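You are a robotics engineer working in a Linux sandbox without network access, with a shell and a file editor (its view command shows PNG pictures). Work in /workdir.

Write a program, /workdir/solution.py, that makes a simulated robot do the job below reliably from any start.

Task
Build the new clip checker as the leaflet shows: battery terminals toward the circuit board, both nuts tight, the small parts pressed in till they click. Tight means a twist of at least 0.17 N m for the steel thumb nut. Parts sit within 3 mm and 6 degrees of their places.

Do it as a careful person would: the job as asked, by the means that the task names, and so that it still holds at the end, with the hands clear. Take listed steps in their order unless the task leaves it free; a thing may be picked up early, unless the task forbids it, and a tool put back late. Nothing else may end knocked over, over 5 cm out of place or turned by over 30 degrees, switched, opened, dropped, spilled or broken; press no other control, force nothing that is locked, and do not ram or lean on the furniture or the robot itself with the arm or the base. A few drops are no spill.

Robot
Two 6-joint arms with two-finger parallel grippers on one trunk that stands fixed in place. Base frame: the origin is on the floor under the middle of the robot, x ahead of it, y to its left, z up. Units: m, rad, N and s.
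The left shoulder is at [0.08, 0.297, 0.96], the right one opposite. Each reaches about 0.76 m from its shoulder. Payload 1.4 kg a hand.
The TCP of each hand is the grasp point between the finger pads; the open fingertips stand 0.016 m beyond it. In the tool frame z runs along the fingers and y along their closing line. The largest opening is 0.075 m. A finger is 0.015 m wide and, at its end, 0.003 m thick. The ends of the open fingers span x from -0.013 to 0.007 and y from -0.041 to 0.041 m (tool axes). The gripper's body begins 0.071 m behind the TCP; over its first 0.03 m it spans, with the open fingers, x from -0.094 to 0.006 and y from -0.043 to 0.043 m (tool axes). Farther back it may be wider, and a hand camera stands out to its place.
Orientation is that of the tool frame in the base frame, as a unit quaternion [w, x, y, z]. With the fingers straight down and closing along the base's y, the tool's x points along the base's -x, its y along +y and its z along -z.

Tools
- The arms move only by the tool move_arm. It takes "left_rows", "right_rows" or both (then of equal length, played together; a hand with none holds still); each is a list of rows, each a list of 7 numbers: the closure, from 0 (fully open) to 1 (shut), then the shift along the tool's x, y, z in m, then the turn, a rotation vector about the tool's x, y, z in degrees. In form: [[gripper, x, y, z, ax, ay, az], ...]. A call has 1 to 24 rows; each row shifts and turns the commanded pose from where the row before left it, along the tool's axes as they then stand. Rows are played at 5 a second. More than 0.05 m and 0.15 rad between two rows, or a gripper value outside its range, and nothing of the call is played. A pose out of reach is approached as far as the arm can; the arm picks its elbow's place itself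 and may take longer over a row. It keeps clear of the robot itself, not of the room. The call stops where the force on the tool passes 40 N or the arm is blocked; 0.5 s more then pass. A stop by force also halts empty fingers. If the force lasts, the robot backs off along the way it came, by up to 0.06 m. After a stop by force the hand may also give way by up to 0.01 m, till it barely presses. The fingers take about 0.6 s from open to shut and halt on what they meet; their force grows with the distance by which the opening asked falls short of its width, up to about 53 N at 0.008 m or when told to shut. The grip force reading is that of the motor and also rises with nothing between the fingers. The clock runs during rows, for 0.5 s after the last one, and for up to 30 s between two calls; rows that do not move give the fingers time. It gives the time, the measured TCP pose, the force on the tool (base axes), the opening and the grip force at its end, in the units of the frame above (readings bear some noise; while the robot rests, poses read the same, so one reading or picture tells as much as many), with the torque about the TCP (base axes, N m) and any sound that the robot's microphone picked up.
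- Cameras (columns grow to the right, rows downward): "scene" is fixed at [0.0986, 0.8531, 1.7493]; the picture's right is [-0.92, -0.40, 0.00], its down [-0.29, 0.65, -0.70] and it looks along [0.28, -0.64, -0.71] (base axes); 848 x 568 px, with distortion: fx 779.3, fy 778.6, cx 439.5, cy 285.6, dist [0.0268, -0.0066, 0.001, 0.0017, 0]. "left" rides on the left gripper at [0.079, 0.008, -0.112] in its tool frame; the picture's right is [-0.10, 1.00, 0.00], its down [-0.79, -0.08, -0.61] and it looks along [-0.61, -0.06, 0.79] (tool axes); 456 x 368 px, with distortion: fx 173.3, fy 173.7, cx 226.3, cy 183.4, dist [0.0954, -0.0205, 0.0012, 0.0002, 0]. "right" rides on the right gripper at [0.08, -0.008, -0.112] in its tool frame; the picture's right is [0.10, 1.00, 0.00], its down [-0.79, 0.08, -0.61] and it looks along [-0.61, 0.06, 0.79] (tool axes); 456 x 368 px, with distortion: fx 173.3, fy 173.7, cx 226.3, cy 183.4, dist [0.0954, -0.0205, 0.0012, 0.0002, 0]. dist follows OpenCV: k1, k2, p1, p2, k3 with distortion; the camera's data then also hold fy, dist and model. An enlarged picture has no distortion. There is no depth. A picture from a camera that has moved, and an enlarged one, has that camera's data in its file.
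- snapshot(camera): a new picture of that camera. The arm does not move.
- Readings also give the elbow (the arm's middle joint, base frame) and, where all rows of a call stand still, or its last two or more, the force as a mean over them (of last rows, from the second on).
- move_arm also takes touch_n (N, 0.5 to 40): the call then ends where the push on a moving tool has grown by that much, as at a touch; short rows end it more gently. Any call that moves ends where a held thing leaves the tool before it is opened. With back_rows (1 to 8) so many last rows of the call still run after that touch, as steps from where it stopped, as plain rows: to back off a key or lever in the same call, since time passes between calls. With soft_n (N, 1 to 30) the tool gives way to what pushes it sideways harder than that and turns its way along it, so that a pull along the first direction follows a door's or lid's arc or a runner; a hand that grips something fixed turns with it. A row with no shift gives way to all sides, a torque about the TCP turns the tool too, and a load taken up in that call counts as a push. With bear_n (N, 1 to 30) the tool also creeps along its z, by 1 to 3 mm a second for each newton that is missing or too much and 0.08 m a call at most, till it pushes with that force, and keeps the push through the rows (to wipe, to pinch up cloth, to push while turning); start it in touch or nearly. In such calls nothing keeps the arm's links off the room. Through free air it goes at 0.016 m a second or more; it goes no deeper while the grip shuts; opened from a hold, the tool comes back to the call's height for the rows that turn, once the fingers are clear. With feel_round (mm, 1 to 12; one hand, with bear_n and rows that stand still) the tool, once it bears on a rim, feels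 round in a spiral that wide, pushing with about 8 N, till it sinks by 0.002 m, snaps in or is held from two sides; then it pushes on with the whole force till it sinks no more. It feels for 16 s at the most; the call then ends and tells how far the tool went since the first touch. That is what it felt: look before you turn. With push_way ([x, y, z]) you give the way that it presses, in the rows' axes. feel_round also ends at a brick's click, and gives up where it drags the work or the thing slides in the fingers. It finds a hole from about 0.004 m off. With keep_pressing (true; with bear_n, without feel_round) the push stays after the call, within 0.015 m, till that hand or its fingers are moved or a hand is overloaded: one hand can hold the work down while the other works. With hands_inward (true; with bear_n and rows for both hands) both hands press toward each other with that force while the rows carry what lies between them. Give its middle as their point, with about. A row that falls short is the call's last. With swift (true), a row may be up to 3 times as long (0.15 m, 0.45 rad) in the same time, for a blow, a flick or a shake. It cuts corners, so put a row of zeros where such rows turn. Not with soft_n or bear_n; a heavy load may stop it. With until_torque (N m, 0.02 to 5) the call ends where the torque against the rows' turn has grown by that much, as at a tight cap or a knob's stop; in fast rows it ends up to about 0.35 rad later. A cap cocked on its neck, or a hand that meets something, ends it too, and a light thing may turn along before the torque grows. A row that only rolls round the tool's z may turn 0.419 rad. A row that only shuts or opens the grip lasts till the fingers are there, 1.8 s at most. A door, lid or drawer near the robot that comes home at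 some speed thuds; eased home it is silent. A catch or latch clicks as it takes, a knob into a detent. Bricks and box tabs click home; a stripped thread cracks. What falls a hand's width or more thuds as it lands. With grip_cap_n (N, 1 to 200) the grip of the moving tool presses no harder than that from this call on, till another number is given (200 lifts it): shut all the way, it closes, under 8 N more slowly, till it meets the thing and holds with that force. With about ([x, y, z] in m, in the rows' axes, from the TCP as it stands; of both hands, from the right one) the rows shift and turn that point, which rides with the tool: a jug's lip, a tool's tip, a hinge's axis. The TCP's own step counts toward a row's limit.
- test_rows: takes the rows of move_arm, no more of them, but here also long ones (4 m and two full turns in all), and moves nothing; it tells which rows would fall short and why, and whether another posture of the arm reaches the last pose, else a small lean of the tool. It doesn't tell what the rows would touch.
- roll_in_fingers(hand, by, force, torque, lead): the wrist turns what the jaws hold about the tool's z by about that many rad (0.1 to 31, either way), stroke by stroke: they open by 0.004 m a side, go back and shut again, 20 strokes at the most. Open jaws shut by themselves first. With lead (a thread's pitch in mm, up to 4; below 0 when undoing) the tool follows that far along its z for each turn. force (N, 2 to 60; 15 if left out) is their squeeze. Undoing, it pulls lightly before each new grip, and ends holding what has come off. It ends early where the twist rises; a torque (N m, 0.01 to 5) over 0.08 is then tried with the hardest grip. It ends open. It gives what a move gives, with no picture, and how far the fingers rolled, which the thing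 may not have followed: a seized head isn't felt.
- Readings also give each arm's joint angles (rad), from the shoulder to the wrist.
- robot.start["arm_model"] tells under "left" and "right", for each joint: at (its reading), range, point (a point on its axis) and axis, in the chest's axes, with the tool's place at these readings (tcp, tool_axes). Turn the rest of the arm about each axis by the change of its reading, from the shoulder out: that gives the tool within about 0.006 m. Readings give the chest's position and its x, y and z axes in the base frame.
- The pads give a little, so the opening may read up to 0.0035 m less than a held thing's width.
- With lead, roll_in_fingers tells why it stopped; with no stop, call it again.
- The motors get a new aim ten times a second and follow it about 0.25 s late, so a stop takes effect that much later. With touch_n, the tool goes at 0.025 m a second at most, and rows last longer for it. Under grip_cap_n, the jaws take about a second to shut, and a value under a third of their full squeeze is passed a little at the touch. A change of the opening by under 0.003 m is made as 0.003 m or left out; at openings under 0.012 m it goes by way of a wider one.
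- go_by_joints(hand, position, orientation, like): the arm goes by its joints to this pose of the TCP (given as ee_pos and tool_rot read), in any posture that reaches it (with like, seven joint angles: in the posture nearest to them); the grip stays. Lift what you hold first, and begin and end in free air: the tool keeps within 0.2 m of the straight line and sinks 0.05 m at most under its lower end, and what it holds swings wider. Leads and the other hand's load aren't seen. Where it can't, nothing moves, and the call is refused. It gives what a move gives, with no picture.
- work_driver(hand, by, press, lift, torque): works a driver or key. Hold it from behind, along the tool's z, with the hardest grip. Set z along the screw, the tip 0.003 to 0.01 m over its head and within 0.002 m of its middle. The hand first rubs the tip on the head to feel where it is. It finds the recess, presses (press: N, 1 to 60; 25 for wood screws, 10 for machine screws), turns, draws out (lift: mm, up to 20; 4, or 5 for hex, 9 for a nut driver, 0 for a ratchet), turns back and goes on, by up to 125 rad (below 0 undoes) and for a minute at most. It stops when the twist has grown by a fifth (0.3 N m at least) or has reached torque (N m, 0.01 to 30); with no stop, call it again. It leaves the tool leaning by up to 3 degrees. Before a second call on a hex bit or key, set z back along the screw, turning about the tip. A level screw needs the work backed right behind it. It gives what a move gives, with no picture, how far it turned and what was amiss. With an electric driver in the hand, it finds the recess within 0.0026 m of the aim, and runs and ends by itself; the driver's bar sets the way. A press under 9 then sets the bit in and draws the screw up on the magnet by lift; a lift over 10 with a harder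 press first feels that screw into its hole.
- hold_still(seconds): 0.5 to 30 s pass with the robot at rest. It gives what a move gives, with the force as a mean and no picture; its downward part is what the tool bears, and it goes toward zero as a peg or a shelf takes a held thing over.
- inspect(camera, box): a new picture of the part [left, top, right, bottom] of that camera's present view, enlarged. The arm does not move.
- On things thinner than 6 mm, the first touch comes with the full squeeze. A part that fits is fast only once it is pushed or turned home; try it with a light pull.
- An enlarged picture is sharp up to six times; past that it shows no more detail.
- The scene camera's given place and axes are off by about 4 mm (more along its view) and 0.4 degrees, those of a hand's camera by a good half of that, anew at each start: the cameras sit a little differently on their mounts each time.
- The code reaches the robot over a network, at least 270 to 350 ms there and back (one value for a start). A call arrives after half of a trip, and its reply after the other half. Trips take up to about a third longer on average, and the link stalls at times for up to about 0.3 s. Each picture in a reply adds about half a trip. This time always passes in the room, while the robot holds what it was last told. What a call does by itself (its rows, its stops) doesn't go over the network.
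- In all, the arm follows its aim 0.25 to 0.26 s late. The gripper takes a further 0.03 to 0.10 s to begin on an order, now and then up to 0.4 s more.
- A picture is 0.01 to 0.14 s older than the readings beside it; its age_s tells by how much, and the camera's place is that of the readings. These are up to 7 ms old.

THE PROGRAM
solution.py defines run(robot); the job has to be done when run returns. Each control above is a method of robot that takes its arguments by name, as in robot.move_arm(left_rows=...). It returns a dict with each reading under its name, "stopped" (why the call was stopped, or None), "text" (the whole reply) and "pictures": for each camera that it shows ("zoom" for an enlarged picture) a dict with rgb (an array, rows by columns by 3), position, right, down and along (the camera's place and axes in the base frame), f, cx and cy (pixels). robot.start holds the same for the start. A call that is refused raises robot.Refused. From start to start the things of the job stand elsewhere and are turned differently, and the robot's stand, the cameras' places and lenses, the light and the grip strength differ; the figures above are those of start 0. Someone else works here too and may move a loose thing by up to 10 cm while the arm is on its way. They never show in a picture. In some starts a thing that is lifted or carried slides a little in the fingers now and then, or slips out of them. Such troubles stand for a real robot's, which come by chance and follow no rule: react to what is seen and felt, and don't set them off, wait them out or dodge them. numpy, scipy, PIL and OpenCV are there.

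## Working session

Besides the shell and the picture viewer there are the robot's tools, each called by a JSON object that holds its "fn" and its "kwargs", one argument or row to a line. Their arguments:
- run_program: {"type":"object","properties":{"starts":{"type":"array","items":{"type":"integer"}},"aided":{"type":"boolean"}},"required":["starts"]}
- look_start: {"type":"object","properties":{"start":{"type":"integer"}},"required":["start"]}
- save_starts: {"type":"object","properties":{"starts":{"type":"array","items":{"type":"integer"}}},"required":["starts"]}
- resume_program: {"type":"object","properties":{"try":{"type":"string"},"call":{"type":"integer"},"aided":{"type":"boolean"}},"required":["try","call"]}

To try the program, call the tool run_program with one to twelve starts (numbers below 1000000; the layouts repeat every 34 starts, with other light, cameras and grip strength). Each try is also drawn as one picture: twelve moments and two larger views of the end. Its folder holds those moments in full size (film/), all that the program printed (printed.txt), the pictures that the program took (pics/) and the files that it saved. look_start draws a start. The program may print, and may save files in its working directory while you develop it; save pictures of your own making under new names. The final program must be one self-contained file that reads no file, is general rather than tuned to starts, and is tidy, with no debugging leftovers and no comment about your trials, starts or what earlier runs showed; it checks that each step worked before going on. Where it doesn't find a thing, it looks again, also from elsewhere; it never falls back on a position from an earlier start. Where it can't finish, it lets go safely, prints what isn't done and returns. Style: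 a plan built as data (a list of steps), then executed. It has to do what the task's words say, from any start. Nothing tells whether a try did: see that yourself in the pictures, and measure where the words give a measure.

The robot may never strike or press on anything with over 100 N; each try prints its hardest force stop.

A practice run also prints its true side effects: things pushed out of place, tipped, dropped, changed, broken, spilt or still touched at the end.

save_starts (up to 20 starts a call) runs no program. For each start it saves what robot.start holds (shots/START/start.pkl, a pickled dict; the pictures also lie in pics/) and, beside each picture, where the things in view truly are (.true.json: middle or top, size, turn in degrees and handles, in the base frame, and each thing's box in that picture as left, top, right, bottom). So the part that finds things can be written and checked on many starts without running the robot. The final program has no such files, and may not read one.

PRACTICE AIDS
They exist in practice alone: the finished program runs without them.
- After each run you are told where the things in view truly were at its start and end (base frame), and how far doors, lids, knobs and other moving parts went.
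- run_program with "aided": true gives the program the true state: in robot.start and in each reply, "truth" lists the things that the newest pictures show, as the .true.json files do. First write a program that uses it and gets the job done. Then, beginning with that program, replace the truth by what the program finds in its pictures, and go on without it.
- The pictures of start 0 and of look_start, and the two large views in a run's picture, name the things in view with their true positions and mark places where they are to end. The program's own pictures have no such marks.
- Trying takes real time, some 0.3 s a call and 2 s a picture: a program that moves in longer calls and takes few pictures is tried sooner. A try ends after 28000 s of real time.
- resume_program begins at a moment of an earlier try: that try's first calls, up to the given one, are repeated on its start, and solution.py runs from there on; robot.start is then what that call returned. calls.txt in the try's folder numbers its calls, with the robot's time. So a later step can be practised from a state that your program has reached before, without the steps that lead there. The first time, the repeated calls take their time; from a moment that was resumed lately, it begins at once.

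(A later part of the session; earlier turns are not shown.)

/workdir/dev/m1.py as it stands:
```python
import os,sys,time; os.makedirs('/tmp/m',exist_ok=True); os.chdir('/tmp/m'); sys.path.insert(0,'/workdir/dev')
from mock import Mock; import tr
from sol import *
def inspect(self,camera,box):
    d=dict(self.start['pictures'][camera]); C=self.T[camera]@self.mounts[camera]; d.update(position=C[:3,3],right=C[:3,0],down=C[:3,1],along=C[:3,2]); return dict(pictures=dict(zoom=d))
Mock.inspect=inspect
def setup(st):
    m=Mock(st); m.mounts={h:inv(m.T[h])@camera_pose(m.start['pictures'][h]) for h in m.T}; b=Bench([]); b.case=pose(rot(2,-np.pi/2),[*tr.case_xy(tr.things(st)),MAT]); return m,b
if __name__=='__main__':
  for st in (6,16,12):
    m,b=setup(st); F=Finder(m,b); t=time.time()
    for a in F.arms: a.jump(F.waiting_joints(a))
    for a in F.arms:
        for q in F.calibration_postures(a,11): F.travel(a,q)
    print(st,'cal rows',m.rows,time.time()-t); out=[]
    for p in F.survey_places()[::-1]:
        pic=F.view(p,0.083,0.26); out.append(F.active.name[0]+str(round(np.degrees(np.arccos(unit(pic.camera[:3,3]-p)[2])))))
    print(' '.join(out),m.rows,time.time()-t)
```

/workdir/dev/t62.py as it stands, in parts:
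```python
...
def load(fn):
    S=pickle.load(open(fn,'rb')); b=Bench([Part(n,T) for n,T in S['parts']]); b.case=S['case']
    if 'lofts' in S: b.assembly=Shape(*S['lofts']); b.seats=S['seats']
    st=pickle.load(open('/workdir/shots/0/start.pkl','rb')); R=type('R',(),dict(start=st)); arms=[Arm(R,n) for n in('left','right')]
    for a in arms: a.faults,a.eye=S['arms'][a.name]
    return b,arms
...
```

```bash
cd /workdir/dev; cat src/g_finding*; cat t62.py
```

```text
# ---------------------------------------------------------------- Finding the case and the parts

# So many millimetres of its edges make a plain view of the case.
PLAIN_VIEW = 550


class Finder(Mover):
    """Finds out where the case and the parts truly are."""

    def find_case(self, arm):
        """Looks over the table from above till the case shows."""
        for place in [(0.46, 0.05), (0.46, -0.08), (0.46, 0.2), (0.58, 0.05), (0.35, 0.05)]:
            heading = np.arctan2(place[1] - 0.3 * arm.side, place[0]) / DEG
            axes = leaning(heading, 22)
            eye = np.r_[place, MAT] + 0.38 * (leaning(heading, 32) @ -UP)
            arm.jump(np.clip(arm.joints_for(pose(axes, eye - axes @ arm.eye[:3, 3])), LOW + 0.05, HIGH - 0.05))
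            self.active = arm
            picture = arm.picture(np.r_[place, MAT], 0.17)
            guesses = [pose(rot(2, yaw * DEG), (place[0] + x, place[1] + y, MAT))
                       for x, y, yaw in grid([-0.08, 0, 0.08], [-0.08, 0, 0.08], np.arange(0, 360, 6))]
            spread = deviation(15, 5)
            fit = locate(CASE, guesses, [picture], 0.05, spread, 12)
            fit = polish(CASE, fit, [picture], spread, deviation(2, 2), 10)
            trace_fit('case', CASE, fit, [picture])  # dev
            if fit.share > 0.36 and fit.length > 900:
                heading = fit.pose[:3, 0]
                return pose(rot(2, np.arctan2(heading[1], heading[0])), np.r_[fit.pose[:2, 3], MAT])
        raise Trouble('the case is nowhere to be seen')

    def calibration_postures(self, arm, count):
        """Postures that show the case and differ as much as they can, in the order of a short tour."""
        relief, middle = self.bench.relief(), self.bench.case[:3, 3] + 0.02 * UP
        towards = [unit(np.r_[x, y, 2.2]) for x, y in grid([-1, 0, 1], [-1, 0, 1])]
        q = np.concatenate([self.viewpoints(arm, relief, middle, distance, toward, (10, 17))[0]
                            for distance in (0.23, 0.3) for toward in towards])
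        tools = arm.true_pose(q)
        q = q[(np.min(relief.room(arm, tools, WIDEST, relief.wide), 0) > 0.04) & (tools[:, 2, 3] > MAT + 0.085)
              & ((tools @ arm.eye)[:, 2, 3] > MAT + 0.18)]
        chosen = [arm.joints]
        for _ in range(count):
            chosen.append(q[np.argmax(norm((q[:, None] - chosen) * (2, 1, 1, 1, 2, 0.7), axis=2).min(1))])
        tour = [chosen.pop(0)]
        while chosen:
            tour.append(chosen.pop(np.argmin(abs(np.array(chosen) - tour[-1]).max(1))))
        return tour[1:]

    def calibrate(self, arm, anchored):
        """Learns how an arm's readings are off, from pictures of the case in many postures."""
        bench, shots, sightings = self.bench, [], []
        for q in self.calibration_postures(arm, 11):
            self.travel(arm, q)
            if not shots:
                arm.find_fingers()
            picture = arm.picture(bench.case[:3, 3] + 0.02 * UP, 0.13 if len(sightings) < 2 else 0.105)
            picture.hide_behind([(fingers(arm.opening), arm.pose)])
            shots.append((picture, arm.joints, arm.ordered - arm.joints, arm.opening))
            turns = [-4, -2, 0, 2, 4] if len(sightings) < 2 else [-1.5, 0, 1.5]
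            guesses = [nudge(bench.case, np.r_[0, 0, 0, turn * DEG]) for turn in grid(turns, turns, turns)]
            spread = deviation(15, 5)
            fit = locate(CASE, guesses, [picture], 0.05, spread, 4)
            fit = polish(CASE, fit, [picture], spread, deviation(1, 1.5), 8)
            if fit.share > 0.35:
                sightings.append((*shots[-1][1:3], picture.view @ fit.pose))
                bench.case = arm.calibrate(sightings, bench.case, anchored)
        for _ in range(2):
            sightings, tones = [], []
            for picture, q, lag, opening in shots:
                tool = arm.true_pose(q, lag)
                picture.stand(tool @ arm.eye)
                picture.hide_behind([(fingers(opening), tool)])
                fit = refine(CASE, bench.case, [picture], deviation(5, 2), reaches=(5, 3, 3))
                fit = polish(CASE, fit, [picture], deviation(5, 2), deviation(0.7, 0.5), 2)
                if fit.share > 0.35:
                    sightings.append((q, lag, picture.view @ fit.pose))
                    tones.append(picture.colour(move(fit.pose, 0.8 * CASE.points), 70))
            if len(sightings) < 7:
                raise Trouble(f'the {arm.name} camera does not show the case well')
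            bench.case = arm.calibrate(sightings, bench.case, anchored)
        arm.white = np.median(tones, 0)
        trace('calibrated', arm.name, len(sightings), 'rms', arm.residual.std(0) * 1e3, 'faults', arm.faults * 1e3, 'case', bench.case[:3, 3] * 1e3, 'worst', abs(arm.residual[:, :3]).max(1) * 1e3)  # dev

    def share_out_offsets(self):
        """Weighs where each arm and the scene camera put the case, so that the arms know their true reach."""
        bench, shot = self.bench, self.robot.start['pictures']['scene']
        lens = np.array([[shot['f'], 0, shot['cx']], [0, shot['f'], shot['cy']], [0, 0, 1]])
        rgb = cv2.resize(cv2.undistort(shot['rgb'], lens, np.array(shot['dist'])), None, fx=2, fy=2,
                         interpolation=cv2.INTER_CUBIC)
        pictures = [Picture(rgb, 2 * shot['f'], 2 * lens[:2, 2] + 0.5, camera_pose(shot), np.full(3, 128.0))]
        spread = deviation((20, 20, 0.01), (0.5, 0.5, 1))
        fit = polish(CASE, locate(CASE, [bench.case], pictures, 0.06, spread, 1), pictures, spread,
                     deviation((2, 2, 0), 0.3), 6)
        weight = 2.5 * (fit.share > 0.3)
        error = (weight * (fit.pose - bench.case)[:2, 3] - sum(arm.faults[18:20] for arm in self.arms)) / (2 + weight)
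        bench.case = shift(*error) @ bench.case
        for arm in self.arms:
            arm.faults[18:20] += error
        trace('shared out', fit.share, error * 1e3, 'case', bench.case[:3, 3] * 1e3)  # dev

    def get_bearings(self):
        for arm in self.arms:
            arm.jump(self.waiting_joints(arm))
            arm.open_to(WIDEST)
        self.bench.case = self.find_case(self.arms[0])
        for arm in self.arms:
            self.calibrate(arm, anchored=arm is not self.arms[0])
        self.share_out_offsets()

    @staticmethod
    def fit_case(picture, shape, case):
        """The fit of the case to a picture, or None. The less of it shows, the nearer to the given pose it must be."""
        spread = deviation((4, 4, 2), 0.6)
        fit = refine(shape, case, [picture], spread)
        if fit.length > PLAIN_VIEW:
            guesses = shift(z=np.arange(-8, 9, 4) * MM) @ case
            fit = best_of([fit, locate(shape, guesses, [picture], 14 * MM, spread, 3, prior=case)])
        fit = polish(shape, fit, [picture], spread, deviation(0.8, 0.25), 4, case)
        trace_fit('case', shape, fit, [picture], 'moved', offset(case, fit.pose) / deviation(1, 1))  # dev
        return fit if fit.share > 0.3 and fit.strain < min((fit.length - 250) / 20, 25) else None

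    def align(self, picture, part):
        """Corrects the camera of a picture just taken by where it shows the case. Tells whether it could.

        A part that covers the case is taken as a piece of it.
        """
        bench, hand, tool = self.bench, fingers(self.active.opening), self.active.pose
        shape, screens = bench.assembly, bench.things()[1:]
        if part.pose is not None and part.kind.shape is PANEL:
            shape, screens = shape.joined(PANEL, inv(bench.case) @ part.pose), bench.things(part)[1:]
        picture.hide_behind(screens + [(hand, tool)])
        fit = self.fit_case(picture, shape, bench.case)
        correction = np.eye(4) if fit is None else bench.case @ inv(fit.pose)
        picture.stand(correction @ picture.camera)
        picture.hide_behind(bench.things(part) + [(hand, correction @ tool)])
        return fit is not None

    def survey_places(self, between=False):
        """Places whose pictures cover the work area, in the order of a tour; or places between those."""
        (u0, v0), (u1, v1) = 0.9 * WORK_AREA if between else WORK_AREA
        us, vs = np.linspace(u0, u1, 11)[1 - between::2], np.linspace(v0, v1, 9)[1 - between::2]
        places = [(u, v, 0.005) for k, u in enumerate(us) for v in vs[::(-1) ** k]]
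        return move(self.bench.case, np.array(places[::-1]))

    def guesses(self, kind, spot, step, tilts, perched=False):
        """Poses in which a part may lie at a spot: flat, or also tilted if it is on something or at the mat's rim."""
        if perched or self.bench.over_case(spot):
            heights = [z for z in (3, -4, -11, -18) if z > -5 or not perched and spot[2] + z * MM > MAT + 8 * MM]
            return np.concatenate([pose(kind.orientations(step, tilts), spot + z * MM * UP) for z in heights])
        depth = self.bench.mat_depth(spot) / (kind.shape.radius + 4 * MM)
        level = TABLE + (MAT - TABLE) * np.clip(0.6 + depth, 0, 1)
        return kind.resting(kind.orientations(step, tilts if abs(depth) < 1 else ()), spot, level)

    def open_spots(self, tiles, known, area):
        """Spots of an area that none of the known things explains; those in a tile's middle come first."""
        relief = Relief(known)
        spots = [(norm(tile.project(spot) / tile.size - 0.5), spot) for tile in tiles for spot in tile.spots
                 if tile.shows(spot, 3 * MM) and relief.height(relief.wide, spot) < MAT]
        spots = np.array([spot for _, spot in sorted(spots, key=lambda pair: pair[0])]).reshape(-1, 3)
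        return spots[self.bench.within(area, spots)]

    def matches(self, name, spots, tiles, least=0.33):
        """Rough fits of a kind of part near those of the spots that have its colour."""
        kind, done = KINDS[name], []
        radius = kind.shape.radius
        around = np.c_[grid([-1, 0, 1], [-1, 0, 1]), np.zeros(9)]
        for spot in spots:
            if any(norm(spot - other) < np.clip(0.6 * radius, 8 * MM, 25 * MM) for other in done):
                continue
            pictures = sorted((tile for tile in tiles if tile.shows(spot, 3 * MM)),
                              key=lambda tile: abs(tile.project(spot) / tile.size - 0.5).max())[:2]
            if min(kind.colour_miss(pictures[0], spot + (5 * aside + 2 * around) * MM) for aside in around) > 0.16:
                continue
            done.append(spot)
            guesses = self.guesses(kind, spot, 5 if radius > 0.06 else 10 if radius > 0.025 else 15, (30,) * kind.round)
            spread, reach = deviation((5, 5, 3), 10 if radius < 0.06 else 4), 0.25 * radius + min(0.8 * radius, 25 * MM)
            fit = locate(kind.shape, guesses, pictures, reach, spread, 3, slack=2 * MM)
            if fit.share > least and kind.has_colour(pictures, fit.pose):
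                yield name, fit

    def leads(self, parts, tiles, duds, area):
        """The likeliest place for each of the parts, as names and poses; large parts are looked for first."""
        known, leads = self.bench.things() + [(CORNER_BLOCKS, self.bench.case)], []
        for least, most in ((0.06, 1), (0.04, 0.06), (0.02, 0.04), (0, 0.02)):
            names = [part.name for part in parts if least < part.kind.shape.radius <= most]
            spots = self.open_spots(tiles, known, area) if names else []
            found = [match for name in dict.fromkeys(names) for match in self.matches(name, spots, tiles)]
            for name, fit in sorted(found, key=lambda match: -match[1].worth * match[1].share):
                others = [(shape, T) for shape, T in known if shape is not CORNER_BLOCKS]
                others += [(shape, T) for shape, T in duds if shape is KINDS[name].shape]
                apart = all(norm((fit.pose - T)[:2, 3]) > shape.high[:2].min() + 5 * MM for shape, T in others)
                if name in names and apart:
                    names.remove(name)
                    leads.append((name, fit.pose))
                    known.append((KINDS[name].shape, fit.pose))
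                    trace('lead', name, f'{fit.share:.2f}', fit.pose[:3, 3] * 1e3)  # dev
        return leads

    def close_view(self, kind, T, pictures, border=16 * MM, part=None):
        """Adds a close picture of a part, from above or from another side than the earlier ones."""
        point, radius, toward = T[:3, 3], kind.shape.radius, UP
        if pictures:
            heading = np.arctan2(point[1] - 0.3 * self.active.side, point[0])
            sides = rot(2, heading + np.array([-2.2, 2.2, -1.2, 1.2, np.pi])) @ unit(np.array([0.7, 0, 1]))
            taken = unit(np.array([picture.camera[:3, 3] for picture in pictures]) - point)
            toward = sides[np.argmin((sides @ taken.T).max(1))]
        pictures.append(self.view(point, radius + border, 0.17 + 0.4 * radius, toward, part))

    @staticmethod
    def gold_lead(fit, pictures):
        """How much better the pictures show the gold band at the terminals of a fitted battery than at its foot."""
        return sum(picture.gold_shown(fit.pose, slip) - picture.gold_shown(fit.pose @ END_FOR_END, slip)
                   for picture, slip in zip(pictures, fit.slips))

    def close_fits(self, kind, spot, pictures):
        """Fits of the different ways in which a part may lie in close pictures, best first."""
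        shape = kind.shape
        tilts = (18, 36, 54) if kind.round else (18, 36) if shape.radius < 0.03 else (18,) * (shape.radius < 0.04)
        options = dict(spread=deviation((5, 5, 3), 10 if shape.radius < 0.06 else 4), slack=1.5 * MM)
        step, fits = 4 if shape.radius > 0.04 else 10, []
        fit = locate(shape, self.guesses(kind, spot, step, tilts), pictures, 12 * MM, keep=12, **options)
        if fit.share < 0.48 and kind.perches(spot) and not self.bench.over_case(spot):
            guesses = self.guesses(kind, spot, step, (12, 24, 36, 48), True)
            perched = locate(shape, guesses, pictures, 12 * MM, keep=20, **options)
            fit = perched if perched.share > max(fit.share + 0.1, 0.45) else fit
        for flip in kind.look_alikes[:1 if shape.radius > 0.04 else None]:
            start = refine(shape, fit.pose @ flip, pictures, slips=fit.slips, **options)
            fits.append(polish(shape, start, pictures, jolt=deviation(0.5, 0.05 / shape.radius), tries=5, **options))
        if shape is BATTERY:
            return [max(fits, key=lambda fit: self.gold_lead(fit, pictures))]
        return sorted(fits, key=lambda fit: -fit.share if shape is LENS else -fit.worth)

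    @staticmethod
    def in_doubt(kind, ways):
        """Whether it takes more pictures to tell if a part lies there, and in which of the ways."""
        best = ways[0]
        on_its_dome = kind.shape is LENS and best.pose[2, 2] < -0.8
        return 0.33 < best.share < 0.52 or on_its_dome or any(way.worth > 0.88 * best.worth for way in ways[1:])

    def set_down(self, kind, fit, pictures):
        """The pose of a fit, made to rest on the mat or table, and to lie flat there, if it nearly does."""
        if fit.share > 0.45 and move(fit.pose, kind.shape.points)[:, 2].min() > MAT + 8 * MM:
            return fit.pose
        depth = self.bench.mat_depth(fit.pose[:3, 3])
        astride = abs(depth) < kind.shape.radius + 3 * MM
        T = kind.levelled(fit.pose, (3 if astride else 8) * min(1, 0.03 / kind.shape.radius))
        if T is None:
            return kind.resting(fit.pose[:3, :3], fit.pose[:3, 3], TABLE if astride or depth < 0 else MAT)
        T = refine(kind.shape, T, pictures, deviation(3, (0.01, 0.01, 4)), slack=1.5 * MM, slips=fit.slips).pose
        return kind.resting(T[:3, :3], T[:3, 3], MAT if depth > -4 * MM else TABLE)

    def examine(self, parts, name, T):
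        """Looks closely at a lead. Gives the one of the parts that lies there, with its pose set, or None."""
        pictures = []
        for _ in range(2):
            self.close_view(KINDS[name], T, pictures)
        rivals = {part.name: part for part in parts if part.kind.resembles(KINDS[name])}
        fits = {part: self.close_fits(part.kind, T[:3, 3], pictures) for part in rivals.values()}
        part = max(fits, key=lambda part: fits[part][0].share * fits[part][0].worth)
        ways = fits[part]
        while len(pictures) < 4 and self.in_doubt(part.kind, ways):
            self.close_view(part.kind, ways[0].pose, pictures)
            ways = self.close_fits(part.kind, ways[0].pose[:3, 3], pictures)
        trace_fit(part.name, part.kind.shape, ways[0], pictures, 'lead', name, 'ways', np.array([w.worth for w in ways[:4]]), 'rivals', {p.name: round(float(f[0].share), 2) for p, f in fits.items() if p is not part})  # dev
        likely, possible = (self.bench.within(area, ways[0].pose[:3, 3]) for area in (WORK_AREA, WIDER_AREA))
        if possible and ways[0].share > (0.38 if likely else 0.48):
            part.see(self.set_down(part.kind, ways[0], pictures))
            return part

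    def search(self, parts, tours, area):
        """Looks over the places of one tour after the other, till all of these parts are found."""
        missing, duds, tiles = list(parts), [], []
        for part in parts:
            part.lose()
        for places in filter(len, tours):
            for place in places if missing else ():
                with suppress(Trouble):
                    tiles.append(self.view(place, 0.083, 0.26))
            for _ in range(2):
                leads = self.leads(missing, tiles, duds, area) if missing else []
                for name, T in sorted(leads, key=lambda lead: -lead[1][1, 3] * self.active.side):
                    duds.append((KINDS[name].shape, T))
                    if any(part.kind.resembles(KINDS[name]) for part in missing):
                        with suppress(Trouble):
                            found = self.examine(missing, name, T)
                            missing = [part for part in missing if part is not found]
                            for part in missing:
                                if found is None and part.name == name and part.last is None:
                                    part.last = T[:3, 3]
        trace('missing', [part.name for part in missing])  # dev

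    def search_missing(self):
        """Looks for the missing parts where they were last seen, round there, and then everywhere."""
        missing, places = [part for part in self.bench.parts if part.pose is None], self.survey_places()
        lasts = np.array([np.r_[part.last[:2], MAT] for part in missing if part.last is not None]).reshape(-1, 3)
        ring = (lasts[:, None] + 0.06 * np.array([(1, 1, 0), (1, -1, 0), (-1, -1, 0), (-1, 1, 0)])).reshape(-1, 3)
        near = (norm(places[:, None] - lasts, axis=2) < 0.16).any(1)
        tours = [lasts, ring, places[near], places[~near], self.survey_places(between=True)]
        self.search(missing, tours, WIDER_AREA)

    def survey(self):
        self.search(self.bench.parts, [self.survey_places()], WORK_AREA)
        self.search_missing()

    def aligned_views(self, part, T):
        """Pictures of a part at a pose in the case, from different sides, and aligned on the case where that shows."""
        arm, border, taken, aligned = self.active, 32 * MM, [], []
        part.see(T)
        while len(aligned) < 2 and len(taken) < 4:
            if not taken and norm((arm.pose - T)[:3, 3]) < 0.08:
                taken.append(arm.picture(T[:3, 3], part.kind.shape.radius + border))
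            else:
                self.close_view(part.kind, T, taken, border, part)
            aligned += taken[-1:] * self.align(taken[-1], part)
        return aligned or taken[-2:]

    @staticmethod
    def exact_fit(shape, T, pictures, spread, slips=0.0):
        """The fit of a shape near a pose, in pictures that are aligned on the case."""
        options = dict(spread=spread, slack=0.2 * MM, prior=T)
        fit = refine(shape, T, pictures, slips=slips, **options)
        return polish(shape, fit, pictures, tries=10, jolt=deviation(1.1, 0.04 / shape.radius), **options)

    def stray_fit(self, part, pictures):
        """The fit of a part that may lie in any way near its pose in the case, or None if it does not show."""
        kind, bare = part.kind, [picture.without(self.bench.assembly, self.bench.case) for picture in pictures]
        rough = self.close_fits(kind, part.pose[:3, 3], bare)[0]
        exact = self.exact_fit(kind.shape, rough.pose, pictures, deviation(8, 8), rough.slips)
        trace_fit('stray ' + part.name, kind.shape, exact, pictures, 'rough', rough.share, rough.pose[:3, 3] * 1e3, 'colour', kind.has_colour(pictures, rough.pose))  # dev
        striking, clear = kind.tint != GREY or kind.lightest < 1, exact.share > 0.44
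        if rough.share > (0.25 if striking else 0.3 if clear else 0.34) and kind.has_colour(pictures, rough.pose):
            return exact if clear else rough

    def measure(self, part, expected):
        """Finds how a part lies that was put into the case."""
        shape, pictures = part.kind.shape, self.aligned_views(part, expected)
        fit = self.exact_fit(shape, expected, pictures, deviation(2, 3))
        trace_fit('measure ' + part.name, shape, fit, pictures, 'off', offset(inv(self.bench.case) @ expected, inv(self.bench.case) @ part.kind.nearest(fit.pose, expected)) / deviation(1, 1))  # dev
        if fit.share < 0.44 or fit.strain > 2:
            stray = self.stray_fit(part, pictures)
            if fit.share < 0.35 or stray and stray.share > fit.share + 0.05:
                fit = stray
        if fit is None:
            part.lose()
            raise Trouble(f'the {part.name} does not show where it was put')
        trace('  gold', shape is BATTERY and self.gold_lead(fit, pictures))  # dev
        part.see(fit.pose @ END_FOR_END if shape is BATTERY and self.gold_lead(fit, pictures) < -2 else fit.pose)

    def find_in_case(self, part, T):
        """Looks closely for a part near a pose in the case, and notes its pose if it shows."""
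        fit = None
        with suppress(Trouble):
            fit = self.stray_fit(part, self.aligned_views(part, T))
        if fit is None:
            part.pose = None
        else:
            part.see(fit.pose)

    def search_case(self, part):
        """Looks for a part that has fallen into the case or onto it."""
        bench, relief, tiles = self.bench, self.bench.relief(), []
        for place in move(bench.case, np.array([(-40, -28, 25), (40, -28, 25), (40, 28, 25), (-40, 28, 25)]) * MM):
            with suppress(Trouble):
                tile = self.view(place, 0.07, 0.22)
                self.align(tile, part)
                tiles.append(tile.without(bench.assembly, bench.case))
        spots = move(bench.case, grid(np.arange(-72, 73, 12), np.arange(-54, 55, 12), [0]) * MM)
        spots[:, 2] = relief.height(relief.near, spots) + 8 * MM
        spots = [spot for spot in spots[np.argsort(spots[:, 2])] if any(tile.shows(spot, 3 * MM) for tile in tiles)]
        leads = [fit for _, fit in self.matches(part.name, spots, tiles, 0.23)]
        for _ in range(3):
            if leads and part.pose is None:
                lead = best_of(leads)
                leads = [other for other in leads if norm((other.pose - lead.pose)[:2, 3]) > 10 * MM]
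                self.find_in_case(part, lead.pose)

    def find_again(self, part, goal):
        """Looks for a lost part at its goal, in the case and on the table, and for all parts anew."""
        searches = [self.search_missing, lambda: self.search_case(part), lambda: self.find_in_case(part, goal)]
        if part.last is not None and self.bench.over_case(part.last, 15 * MM):
            searches.reverse()
        for search in searches + [self.survey] + searches:
            if part.pose is None:
                search()
        if part.pose is None:
            raise Hopeless(f'the {part.name} is nowhere to be seen')
"""best possible clearance for gripping a part behind the case"""
from sv import *
from scipy.spatial import cKDTree
def load(fn):
    S=pickle.load(open(fn,'rb')); b=Bench([Part(n,T) for n,T in S['parts']]); b.case=S['case']
    if 'lofts' in S: b.assembly=Shape(*S['lofts']); b.seats=S['seats']
    st=pickle.load(open('/workdir/shots/0/start.pkl','rb')); R=type('R',(),dict(start=st)); arms=[Arm(R,n) for n in('left','right')]
    for a in arms: a.faults,a.eye=S['arms'][a.name]
    return b,arms
def built(b,upto):
    F=Builder.__new__(Builder); F.bench=b
    for s in PLAN[:upto]:
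        if s.part in [p.name for p in b.parts]: b.build_in(F.choose(s),F.place_of(s))
if __name__=='__main__':
  for fn,name,upto in (('/workdir/runs/033_start12/state/11.pkl','red lens',0),('/workdir/dry/5.pkl','orange lens',13)):
    b,arms=load(fn); built(b,upto); part=[p for p in b.parts if p.name==name][0]; T=part.pose
    print(name,'in case frame',move(inv(b.case),T[:3,3])*1e3,'axis',T[:3,2],'at',T[:3,3])
    rel=b.relief(part); c=rel.cells(T[:3,3]); ij=grid(np.arange(c[0]-170,c[0]+100),np.arange(c[1]-130,c[1]+130)); h=rel.exact[tuple(ij.T)]
    P=np.c_[rel.CORNER+ij*MM,h][h>MAT+1e-3]; P=np.concatenate([np.c_[P[:,:2],np.maximum(P[:,2]-d,MAT)] for d in np.arange(0,0.05,0.002)]); tree=cKDTree(np.unique(P,axis=0))
    T=T@pose(rot(2,np.arctan2(T[2,1],T[2,0]))); seats,widths,flaws=grips(part.kind); alike=pose(part.kind.symmetry)
    for sw in (0,-15,15,-30,30,-45,45):
        poses=nudge(T,np.r_[0,0,0,0,0,sw*DEG])@alike; tools=(poses[:,None]@seats).reshape(-1,4,4); w=np.tile(widths,len(alike)); fl=np.tile(flaws,len(alike))
        ok=(tools[:,2,2]<-0.55)&(abs(tools[:,2,1])<0.55)
        for arm in arms:
            for lee in (0.05,0.0):
                k=np.nonzero(ok)[0]; k=k[arm.leeway(tools[k])>lee]
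                if not len(k): continue
                res=[]
                for ww in np.unique(w[k]):
                    kk=k[w[k]==ww]; pts=np.concatenate(hand_points(round(ww/MM)+6)); X=move(tools[kk],pts); keep=X[...,2].min(1)>MAT-0.001; kk=kk[keep]; X=X[keep]
                    if len(kk): d=tree.query(X.reshape(-1,3),distance_upper_bound=0.012)[0].reshape(len(kk),-1).min(1); j=np.argmax(np.minimum(d,0.012)-fl[kk]*1e-4); res.append((round(d[j]*1e3,1),ww,round(fl[kk[j]],1),'lean',round(np.arccos(-tools[kk[j],2,2])/DEG),'hover lee',arm.leeway(shift(z=HOVER)@tools[kk[j]]).round(2),arm.rough_joints(tools[kk[j]]).round(2)))
                print(sw,arm.name,lee,[r for r in res ])
```

```bash
cd /workdir/runs/039_start25; python3 - <<'E'
import cv2,glob,numpy as np,json,re,os
L=[l.split() for l in open('calls.txt')]
fs=sorted(glob.glob('pics/*_zoom.png'),key=lambda f:int(re.findall(r'\d+',f)[0])); n=[int(re.findall(r'\d+',f)[0]) for f in fs]
sel=[k for k in range(len(fs)) if 1330<n[k]<1760][::3][:18]+[k for k in range(len(fs)) if 3780<n[k]<4000][::3][:12]
ims=[]
for k in sel:
    im=cv2.resize(cv2.imread(fs[k]),(250,200)); cv2.putText(im,str(n[k]),(3,16),0,0.55,(0,255,255),2); ims.append(im)
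ims+=[ims[0]*0]*(-len(ims)%6)
cv2.imwrite('/workdir/dev/v.png',np.vstack([np.hstack(ims[i:i+6]) for i in range(0,len(ims),6)]))
print([ (l[0],l[1]) for l in L if l[3]=='go_by_joints'][-30:])
print(' '.join(f"{l[0]}:{l[3][0]}{float(l[1])-float(p[1]):.1f}" for p,l in zip(L[1799:1900],L[1800:1900])))
print([ (n[k],json.load(open(fs[k][:-3]+'json'))['position']) for k in range(len(fs)) if 1330<n[k]<4000][::9])
E
```

```text
[('1', '1.3'), ('2', '3.3'), ('3', '5.3'), ('372', '840.5'), ('432', '951.5'), ('452', '979.4'), ('464', '1002.9'), ('1369', '2698.8'), ('1916', '4016.6'), ('2325', '5121.4'), ('2725', '6206.7'), ('3316', '7811.6'), ('3918', '9451.1'), ('4141', '10019.5')]
1801:m5.7 1802:m4.1 1803:i0.4 1804:m1.6 1805:m1.0 1806:m1.0 1807:m2.2 1808:m6.2 1809:m1.8 1810:m5.7 1811:m4.0 1812:i0.4 1813:m1.5 1814:m1.1 1815:m1.0 1816:m2.0 1817:m7.1 1818:m1.2 1819:m5.6 1820:m4.2 1821:i0.3 1822:m1.5 1823:m1.0 1824:m1.1 1825:m2.0 1826:m7.1 1827:m1.5 1828:m5.6 1829:m4.1 1830:i0.3 1831:m1.4 1832:m1.1 1833:m1.0 1834:m2.1 1835:m7.1 1836:m2.2 1837:m5.6 1838:m4.1 1839:i0.4 1840:m1.4 1841:m1.2 1842:m1.0 1843:m2.2 1844:m6.3 1845:m1.9 1846:m5.6 1847:m4.1 1848:i0.3 1849:m1.4 1850:m1.2 1851:m1.1 1852:m2.1 1853:m6.6 1854:m2.4 1855:m5.7 1856:m4.1 1857:i0.4 1858:m1.5 1859:m1.0 1860:m1.1 1861:m2.1 1862:m6.7 1863:m1.3 1864:m5.6 1865:m4.1 1866:i0.3 1867:m1.6 1868:m1.0 1869:m1.1 1870:m2.0 1871:m6.7 1872:m1.8 1873:m5.7 1874:m4.1 1875:i0.3 1876:m1.5 1877:m1.2 1878:m1.0 1879:m2.0 1880:m6.6 1881:m1.6 1882:m5.6 1883:m4.1 1884:i0.3 1885:m1.5 1886:m1.1 1887:m1.0 1888:m2.1 1889:m6.7 1890:m1.9 1891:m5.6 1892:m4.1 1893:i0.3 1894:m1.6 1895:m1.0 1896:m1.2 1897:m2.0 1898:m6.6 1899:m2.0 1900:m5.7
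[(1335, [0.4425, -0.0651, 0.8313]), (1399, [0.4407, -0.0644, 0.8274]), (1465, [0.5711, -0.1494, 0.9805]), (1534, [0.5595, -0.1715, 0.9573]), (1617, [0.5756, -0.278, 0.8319]), (1700, [0.5754, -0.2771, 0.8337]), (1775, [0.5765, -0.2702, 0.8734]), (1853, [0.5778, -0.2736, 0.8364]), (1935, [0.5786, -0.2718, 0.8385]), (2001, [0.5734, -0.2808, 0.865]), (2075, [0.5764, -0.2793, 0.8325]), (2156, [0.5789, -0.278, 0.8325]), (2221, [0.579, -0.2783, 0.8346]), (2303, [0.5797, -0.277, 0.8367]), (2382, [0.5787, -0.2765, 0.8399]), (2442, [0.5761, -0.2806, 0.8328]), (2519, [0.5768, -0.2796, 0.8349]), (2595, [0.5737, -0.2803, 0.8359]), (2661, [0.5758, -0.2787, 0.8377]), (2742, [0.5768, -0.2771, 0.838]), (2809, [0.5404, -0.0557, 0.9493]), (2873, [0.5767, -0.2818, 0.8332]), (2944, [0.5756, -0.2829, 0.8345]), (2997, [0.5716, -0.282, 0.8693]), (3075, [0.5739, -0.2813, 0.8338]), (3150, [0.5757, -0.2782, 0.8355]), (3222, [0.5783, -0.2763, 0.8373]), (3303, [0.5772, -0.2754, 0.8358]), (3384, [0.5786, -0.2748, 0.8422]), (3438, [0.577, -0.2805, 0.8342]), (3509, [0.5754, -0.2808, 0.8339]), (3581, [0.5751, -0.2813, 0.8362]), (3645, [0.5734, -0.2801, 0.8361]), (3724, [0.5753, -0.2767, 0.8364]), (3798, [0.5736, -0.2707, 0.8807]), (3873, [0.5758, -0.2749, 0.8413]), (3954, [0.5753, -0.2745, 0.8418])]
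```

View /workdir/dev/v.png

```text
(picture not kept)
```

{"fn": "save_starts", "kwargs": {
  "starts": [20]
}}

```text
shots/20: start.pkl, pics/000_scene.true.json, pics/000_right.true.json, pics/000_left.true.json
```

```bash
cd /workdir/dev; cat src/e_bench*; cat m2.py; ls ../dry ../cache | head -60 | tr '\n' ' '
```

```text
# ---------------------------------------------------------------- The parts and the bench

HALF_TURN = [np.eye(3), rot(2, np.pi)]
SPINS = list(rot(2, np.arange(24) * 15 * DEG))
UPRIGHT, ON_END, ON_SIDE, UPSIDE_DOWN = np.eye(3), rot(1, np.pi / 2), rot(0, np.pi / 2), rot(1, np.pi)
ANY_FACE, ROUND_FACES = [UPRIGHT, ON_END, ON_SIDE, UPSIDE_DOWN], [UPRIGHT, ON_END, UPSIDE_DOWN]


@dataclass(eq=False)
class Kind:
    """A sort of part: its shape and tint, the turns that leave it as it was, and the faces it can rest on.

    The tint tells how much redder and bluer than white it is, and lightest how light it may be beside white.
    The fingers take it by a box of the size grip about grip_at (mm), and stay above floor (mm) if it has one.
    plainness tells how well one picture shows its distance and tilt, from 0 to 1.
    A deceptive part looks the same upside down, but fits only the right way up.
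    """
    shape: Shape
    tint: tuple
    symmetry: list
    rests: list
    grip: tuple
    grip_at: tuple = (0, 0, 0)
    floor: float = None
    squeeze: float = 45
    lightest: float = np.inf
    plainness: float = 1.0
    deceptive: bool = False

    @property
    def round(self):
        return len(self.symmetry) >= len(SPINS)

    @property
    def fingertip_gap(self):
        """How far apart the fingers are when they push the part."""
        return 0.45 * min(self.grip[:2]) * MM

    def perches(self, middle):
        """Whether a part with its middle there is too high to lie flat on the mat."""
        return middle[2] > MAT - self.shape.low.max() + 4 * MM

    def colour_miss(self, picture, points):
        """How far the colour at some points of a picture is from this kind's, which glare may pale."""
        colour = picture.colour(points)
        level = np.log((colour + 10) / (picture.white + 10))
        miss = norm(level[::2] - level[1] - np.linspace(0.45, 1.05, 13)[:, None] * self.tint, axis=1).min()
        return miss + max(colour.mean() / picture.white.mean() - self.lightest, 0)

    def has_colour(self, pictures, T):
        return any(self.colour_miss(picture, move(T, 0.7 * self.shape.points)) < 0.14 for picture in pictures)

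    @cached_property
    def look_alikes(self):
        """The turns about the part's middle that change how it lies, but hardly its outline."""
        size, middle = self.shape.high - self.shape.low, shift(*(self.shape.high + self.shape.low) / 2)
        turns = Rotation.create_group('O').as_matrix().round()
        turns = sorted((R for R in turns if abs(abs(R) @ size - size).max() < 3.5 * MM), key=lambda R: -np.trace(R))
        return middle @ pose(self.distinct(turns)) @ inv(middle)

    def distinct(self, turns):
        """Those of the turns that the part's symmetry does not make the same as an earlier one."""
        found = {}
        for R in turns:
            alike = (R @ np.array(self.symmetry))[:, :, 2 * self.round:].round(3)
            found.setdefault(min(tuple(S.ravel()) for S in alike), R)
        return np.array(list(found.values()))

    def resembles(self, other):
        return self.tint == other.tint and abs(self.shape.radius - other.shape.radius) < 5 * MM

    def nearest(self, T, wanted):
        """Of the poses that look like T, the one that is turned least from wanted."""
        alike = T @ pose(self.symmetry)
        T = alike[np.argmax(np.sum(alike[:, :3, :3] * wanted[:3, :3], (1, 2)))]
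        if self.round:
            return nudge(pose(wanted[:3, :3], T[:3, 3]), np.r_[0, 0, 0, swing(wanted[:3, 2], T[:3, 2])])
        return T

    @lru_cache(None)
    def orientations(self, step, tilts=()):
        """All distinct ways to lie on a face or tilted from it by one of the tilts, step degrees apart."""
        leans = [np.eye(3)] + [rot(axis, sign * tilt * DEG) for tilt in tilts
                               for axis, sign in ([(1, 1), (1, -1)] if self.round else grid([0, 1], [1, -1]))]
        return self.distinct(rot(2, yaw * DEG) @ lean @ rest
                             for lean, rest, yaw in itertools.product(leans, self.rests, np.arange(0, 360, step)))

    def levelled(self, T, within):
        """The pose turned to lie flat on a face, if it is within so many degrees of that."""
        ups = np.array([rest[2] @ alike for rest in self.rests for alike in self.symmetry])
        up = ups[np.argmax(ups @ T[2, :3])]
        if self.round and abs(up[2]) < 0.5:
            up = unit(T[2, :3] * (1, 1, 0))
        turn = swing(T[:3, :3] @ up, UP)
        return nudge(T, np.r_[0, 0, 0, turn]) if norm(turn) < within * DEG else None

    def resting(self, R, place, level):
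        """Poses with these orientations over a place, with their lowest point on a level."""
        return pose(R, np.r_[place[:2], level] - UP * (R[..., 2, :] @ self.shape.points.T).min(-1)[..., None])


def both_ways(symmetry):
    return symmetry + [R @ rot(0, np.pi) for R in symmetry]


GREY = (0.03, 0.0)
KINDS = {
    'panel': Kind(PANEL, GREY, [UPRIGHT], [UPRIGHT], (37.8, 35.7, 11), (-25, 18, 9), floor=5),
    'circuit board': Kind(BOARD, (-0.5, -0.42), [UPRIGHT], [UPRIGHT], (14.8, 21.8, 16.6), (-13.6, 0, 10.3),
                          floor=7.4, squeeze=30),
    'battery': Kind(BATTERY, GREY, both_ways([UPRIGHT]), [UPRIGHT, ON_SIDE], (46, 26, 17), (-1.5, 0, 0), squeeze=30),
    'ballast': Kind(BALLAST, GREY, both_ways(HALF_TURN), [UPRIGHT, ON_SIDE], (50, 30, 16)),
    'nest': Kind(NEST, (-0.29, 0.23), HALF_TURN, ANY_FACE, (30, 28, 22.6)),
    'nut': Kind(NUT, GREY, SPINS, ROUND_FACES, (24.4, 24.4, 9), (0, 0, 2), squeeze=30),
    'rocker': Kind(ROCKER, GREY, HALF_TURN, ANY_FACE, (22, 15, 15), (0, 0, -1.5), lightest=0.6, plainness=0.4),
    'relay': Kind(RELAY, (0.62, -0.88), HALF_TURN, ANY_FACE, (15, 19, 18), plainness=0.25),
    'key top': Kind(KEY, (-0.46, 0.56), SPINS, ROUND_FACES, (18, 18, 15), plainness=0.6, deceptive=True),
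    'buzzer': Kind(BUZZER, GREY, SPINS, ROUND_FACES, (16, 16, 15), (0, 0, 0.5), lightest=0.62, plainness=0.25),
    **{colour + ' lens': Kind(LENS, tint, SPINS, ROUND_FACES, (14, 14, 13), (0, 0, -1.6), plainness=0.1)
       for colour, tint in (('red', (1.2, -0.13)), ('green', (-0.96, -0.63)), ('orange', (0.37, -1.2)))},
}


@dataclass(eq=False)
class Part:
    """A loose part: its pose if that is known, where it last was and its top pointed, and the grips that failed."""
    name: str
    pose: np.ndarray = None
    last: np.ndarray = None
    top: tuple = (0, 0, 1)
    failed: list = field(default_factory=list)

    def lose(self):
        if self.pose is not None:
            self.pose, self.last, self.top = None, self.pose[:3, 3], self.pose[:3, 2]

    def see(self, T):
        """Takes on a pose from pictures. They do not tell a deceptive part's ends apart, so these stay as they were."""
        top = self.top if self.pose is None else self.pose[:3, 2]
        self.pose = T @ pose(UPSIDE_DOWN) if self.kind.deceptive and T[:3, 2] @ top < 0 else T

    @property
    def kind(self):
        return KINDS[self.name]


def slabs(sizes):
    """Boxes that stand on the table, each from its length, width, top, x and y."""
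    return Shape(*[boxed(length, width, [(0, -10), (0, top), (None, top)], x, y) for length, width, top, x, y in sizes])


# Heights of the table and of the mat that carries the case; what stands round the case, in its frame.
TABLE, MAT = 0.740, 0.7497
MAT_SIZE, MAT_MIDDLE = np.array([510, 310]), np.array([0, -45])
WORK_AREA, WIDER_AREA = np.array([[[-310, -250], [305, 188]], [[-390, -258], [385, 215]]]) * MM
CORNER_BLOCKS = slabs([(36, 13, 13, 75 * i, 66.5 * j) for i, j in grid([-1, 1], [-1, 1])]
                      + [(13, 36, 13, 86.5 * i, 55 * j) for i, j in grid([-1, 1], [-1, 1])])
MAT_SLAB = slabs([(*MAT_SIZE, 0, *MAT_MIDDLE)])
SURROUNDINGS = slabs([(220, 220, 30, -388, -48), (170, 190, 90, -390, -48), (220, 210, 32, 386, -55)]
                     + [(620, 300, 25 * k, 40, 325 + 10 * k) for k in range(1, 14)])
SHELF_FRONT, SHELF_TOP, TALLEST_PART = 0.166, 0.862, 0.021


class Relief:
    """The height of everything on the bench, a cell to a millimetre.

    Its layers are exact, grown a little (near), grown more (wide), and high enough for a part anywhere (safe).
    """
    CORNER, CELLS = np.array([-0.2, -0.8]), np.array([1300, 1600])

    def __init__(self, things, surroundings=(), clearing=None):
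        """clearing is a point round which the surroundings are known to leave the table bare."""
        self.exact = np.full(self.CELLS, TABLE, np.float32)
        self.draw(surroundings)
        if clearing is not None:
            cv2.circle(self.exact, self.cells(clearing)[::-1].tolist(), 32, TABLE, -1)
        self.draw(things)
        self.exact[:int((SHELF_FRONT - self.CORNER[0]) / MM)] = SHELF_TOP
        for shoulder in self.cells(np.array([(0.06, 0.3), (0.06, -0.3)])):
            cv2.circle(self.exact, shoulder[::-1].tolist(), 65, 1.0, -1)
        self.near, self.wide = (cv2.dilate(self.exact, cv2.getStructuringElement(cv2.MORPH_ELLIPSE, (n, n)))
                                for n in (5, 13))
        self.safe = np.maximum(self.wide, MAT + TALLEST_PART)

    def draw(self, things):
        tops = [quad for shape, T in things for quad in move(T, shape.quads)[shape.normals @ T[2, :3] > 0.05]]
        for quad in sorted(tops, key=lambda quad: quad[:, 2].max()):
            cv2.fillConvexPoly(self.exact, self.cells(quad)[:, ::-1].astype(np.int32), float(quad[:, 2].max()))

    def cells(self, points):
        return np.clip(((points[..., :2] - self.CORNER) / MM + 0.5).astype(int), 0, self.CELLS - 1)

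    def height(self, layer, points):
        cells = self.cells(points)
        return layer[cells[..., 0], cells[..., 1]]

    def gap(self, layer, T, points):
        """How far points, carried by each pose, stay above a layer."""
        points = move(T, points)
        return (points[..., 2] - self.height(layer, points)).min(-1)

    def hides(self, points, eyes):
        """Whether something stands between points and the eyes that look at them."""
        sight = points + np.linspace(0.1, 0.7, 25)[:, None, None] * (eyes - points)
        return (sight[..., 2] < self.height(self.exact, sight)).any(0)

    def room(self, arm, tools, opening, layer, tight=False):
        """The gap under the fingers' ends, by the given layer, and under the rest of the hand, for each pose."""
        ends, rest = hand_points(round(opening / MM))
        wrists = links(arm.side, inverse(arm.side, tools))[0]
        return self.gap(layer, tools, ends), np.minimum(self.gap(self.near if tight else self.wide, tools, rest),
                                                        self.gap(self.wide, wrists, WRIST_MOTORS))


class Bench:
    """What is known of the things on the table: the loose parts, and the case with all that is built into it."""

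    def __init__(self, parts):
        self.parts, self.case = parts, None
        self.assembly, self.seats = CASE, {'case': np.eye(4)}

    def build_in(self, part, seat):
        """Notes that a part now sits at this pose in the case's frame."""
        self.parts.remove(part)
        self.seats[part.name] = seat
        self.assembly = self.assembly.joined(part.kind.shape, seat)

    def things(self, without=None):
        loose = [(part.kind.shape, part.pose) for part in self.parts if part.pose is not None and part is not without]
        return [(self.assembly, self.case)] + loose

    def neighbours(self, part, point):
        """The other loose parts that someone may have pushed to a point."""
        return [other for other in self.parts if other is not part and other.pose is not None
                and norm(other.pose[:3, 3] - point) < 0.11 + other.kind.shape.radius + part.kind.shape.radius]

    def relief(self, without=None, clearing=None):
        if without is not None and without.pose is not None:
            clearing = without.pose[:3, 3]
        return Relief(self.things(without) + [(CORNER_BLOCKS, self.case), (MAT_SLAB, self.case)],
                      [(SURROUNDINGS, self.case)], clearing)

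    def over_case(self, point, border=0.0):
        return bool((abs(move(inv(self.case), point)[:2]) < CASE.high[:2] + border).all())

    def within(self, area, points):
        places = move(inv(self.case), points)[..., :2]
        return ((places > area[0]) & (places < area[1])).all(-1)

    def mat_depth(self, point):
        """How far a point lies inside the mat's rim; below zero outside it."""
        return (MAT_SIZE * MM / 2 - abs(move(inv(self.case), point)[..., :2] - MAT_MIDDLE * MM)).min(-1)

"""dry run of all steps with stubbed vision: m2.py START.."""
import os,sys,time; sys.path.insert(0,'/workdir/dev')
from m1 import *
import sol,pickle; os.makedirs(f'/tmp/m/p{os.getpid()}',exist_ok=True); os.chdir(f'/tmp/m/p{os.getpid()}')
class Dry(Builder):
    def spot_part(s,arm,part,expected): return expected
    def sight_held(s,part,grip): part.pose=grip.arm.pose@inv(grip.seat)
    def spot_case(s,*a): return Fit(s.bench.case,.5,1000,0,0)
    def measure(s,part,expected): part.pose=expected
    def pick(s,part,grip): s.robot.width=grip.width-1.5e-3; super().pick(part,grip)
    def screw_down(s,step,part): s.robot.width=0.0225; s.robot.strokes=0; return super().screw_down(step,part)
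    def insert(s,step,part,grip,T): s.robot.snap=step.part!='rocker'; r=super().insert(step,part,grip,T); return r
    def push_home(s,part): s.robot.snap=True; s.robot.width=0; return super().push_home(part)
    def find_again(s,part,goal=None): raise Hopeless('lost '+part.name)
class M(Mock):
    width=0; snap=False; strokes=0
    def move_arm(s,**k):
        r=Mock.move_arm(s,**k); r['text']='heard: snap' if s.snap else ''; r['stopped']=None
        for h in ('left','right'): r[h+'_gripper_width']=max(r[h+'_gripper_width'],s.width)
        if 'until_torque' in k:
            s.strokes+=1
            if s.strokes>3: r['stopped']='the torque grew'
        return r
low=Arm.lower
Arm.lower=lambda s,T,beyond,point: low(s,T,0.0005,point)
for st in map(int,sys.argv[1:]):
    open('log.txt','w'); m=M(st); m.mounts={h:inv(m.T[h])@camera_pose(m.start['pictures'][h]) for h in m.T}
    F=Dry(m,Bench([Part(s.part) for s in PLAN])); load_state(F,f'/workdir/dry/{st}.pkl'); F.active=F.arms[0]; out=[]
    for step in PLAN:
        t=time.time(); n=m.rows
        try: F.carry_out(step); out.append(f'{step.part[:6]} {m.rows-n}r {time.time()-t:.0f}s')
        except Hopeless as e:
            out.append(f'{step.part} FAIL {e}'); p=F.choose(step); F.bench.build_in(p,F.place_of(step))
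    F.withdraw(); print(st,' | '.join(out),flush=True); os.rename('log.txt',f'/tmp/m/log{st}.txt')
../cache: 0.pkl 1.pkl 10.pkl 11.pkl 12.pkl 13.pkl 14.pkl 15.pkl 16.pkl 17.pkl 18.pkl 19.pkl 2.pkl 3.pkl 36.pkl 37.pkl 39.pkl 4.pkl 43.pkl 5.pkl 6.pkl 7.pkl 8.pkl 9.pkl pics0.pkl pics1.pkl pics10.pkl pics11.pkl pics12.pkl pics13.pkl pics14.pkl pics15.pkl pics16.pkl pics17.pkl pics18.pkl pics19.pkl pics2.pkl pics3.pkl pics36.pkl pics37.pkl pics39.pkl pics4.pkl pics43.pkl pics5.pkl pics6.pkl pics7.pkl pics8.pkl pics9.pkl  ../dry: 1.pkl 10.pkl 12.pkl 13.pkl 16.pkl 17.pkl 19.pkl 2.pkl 3.pkl 
```

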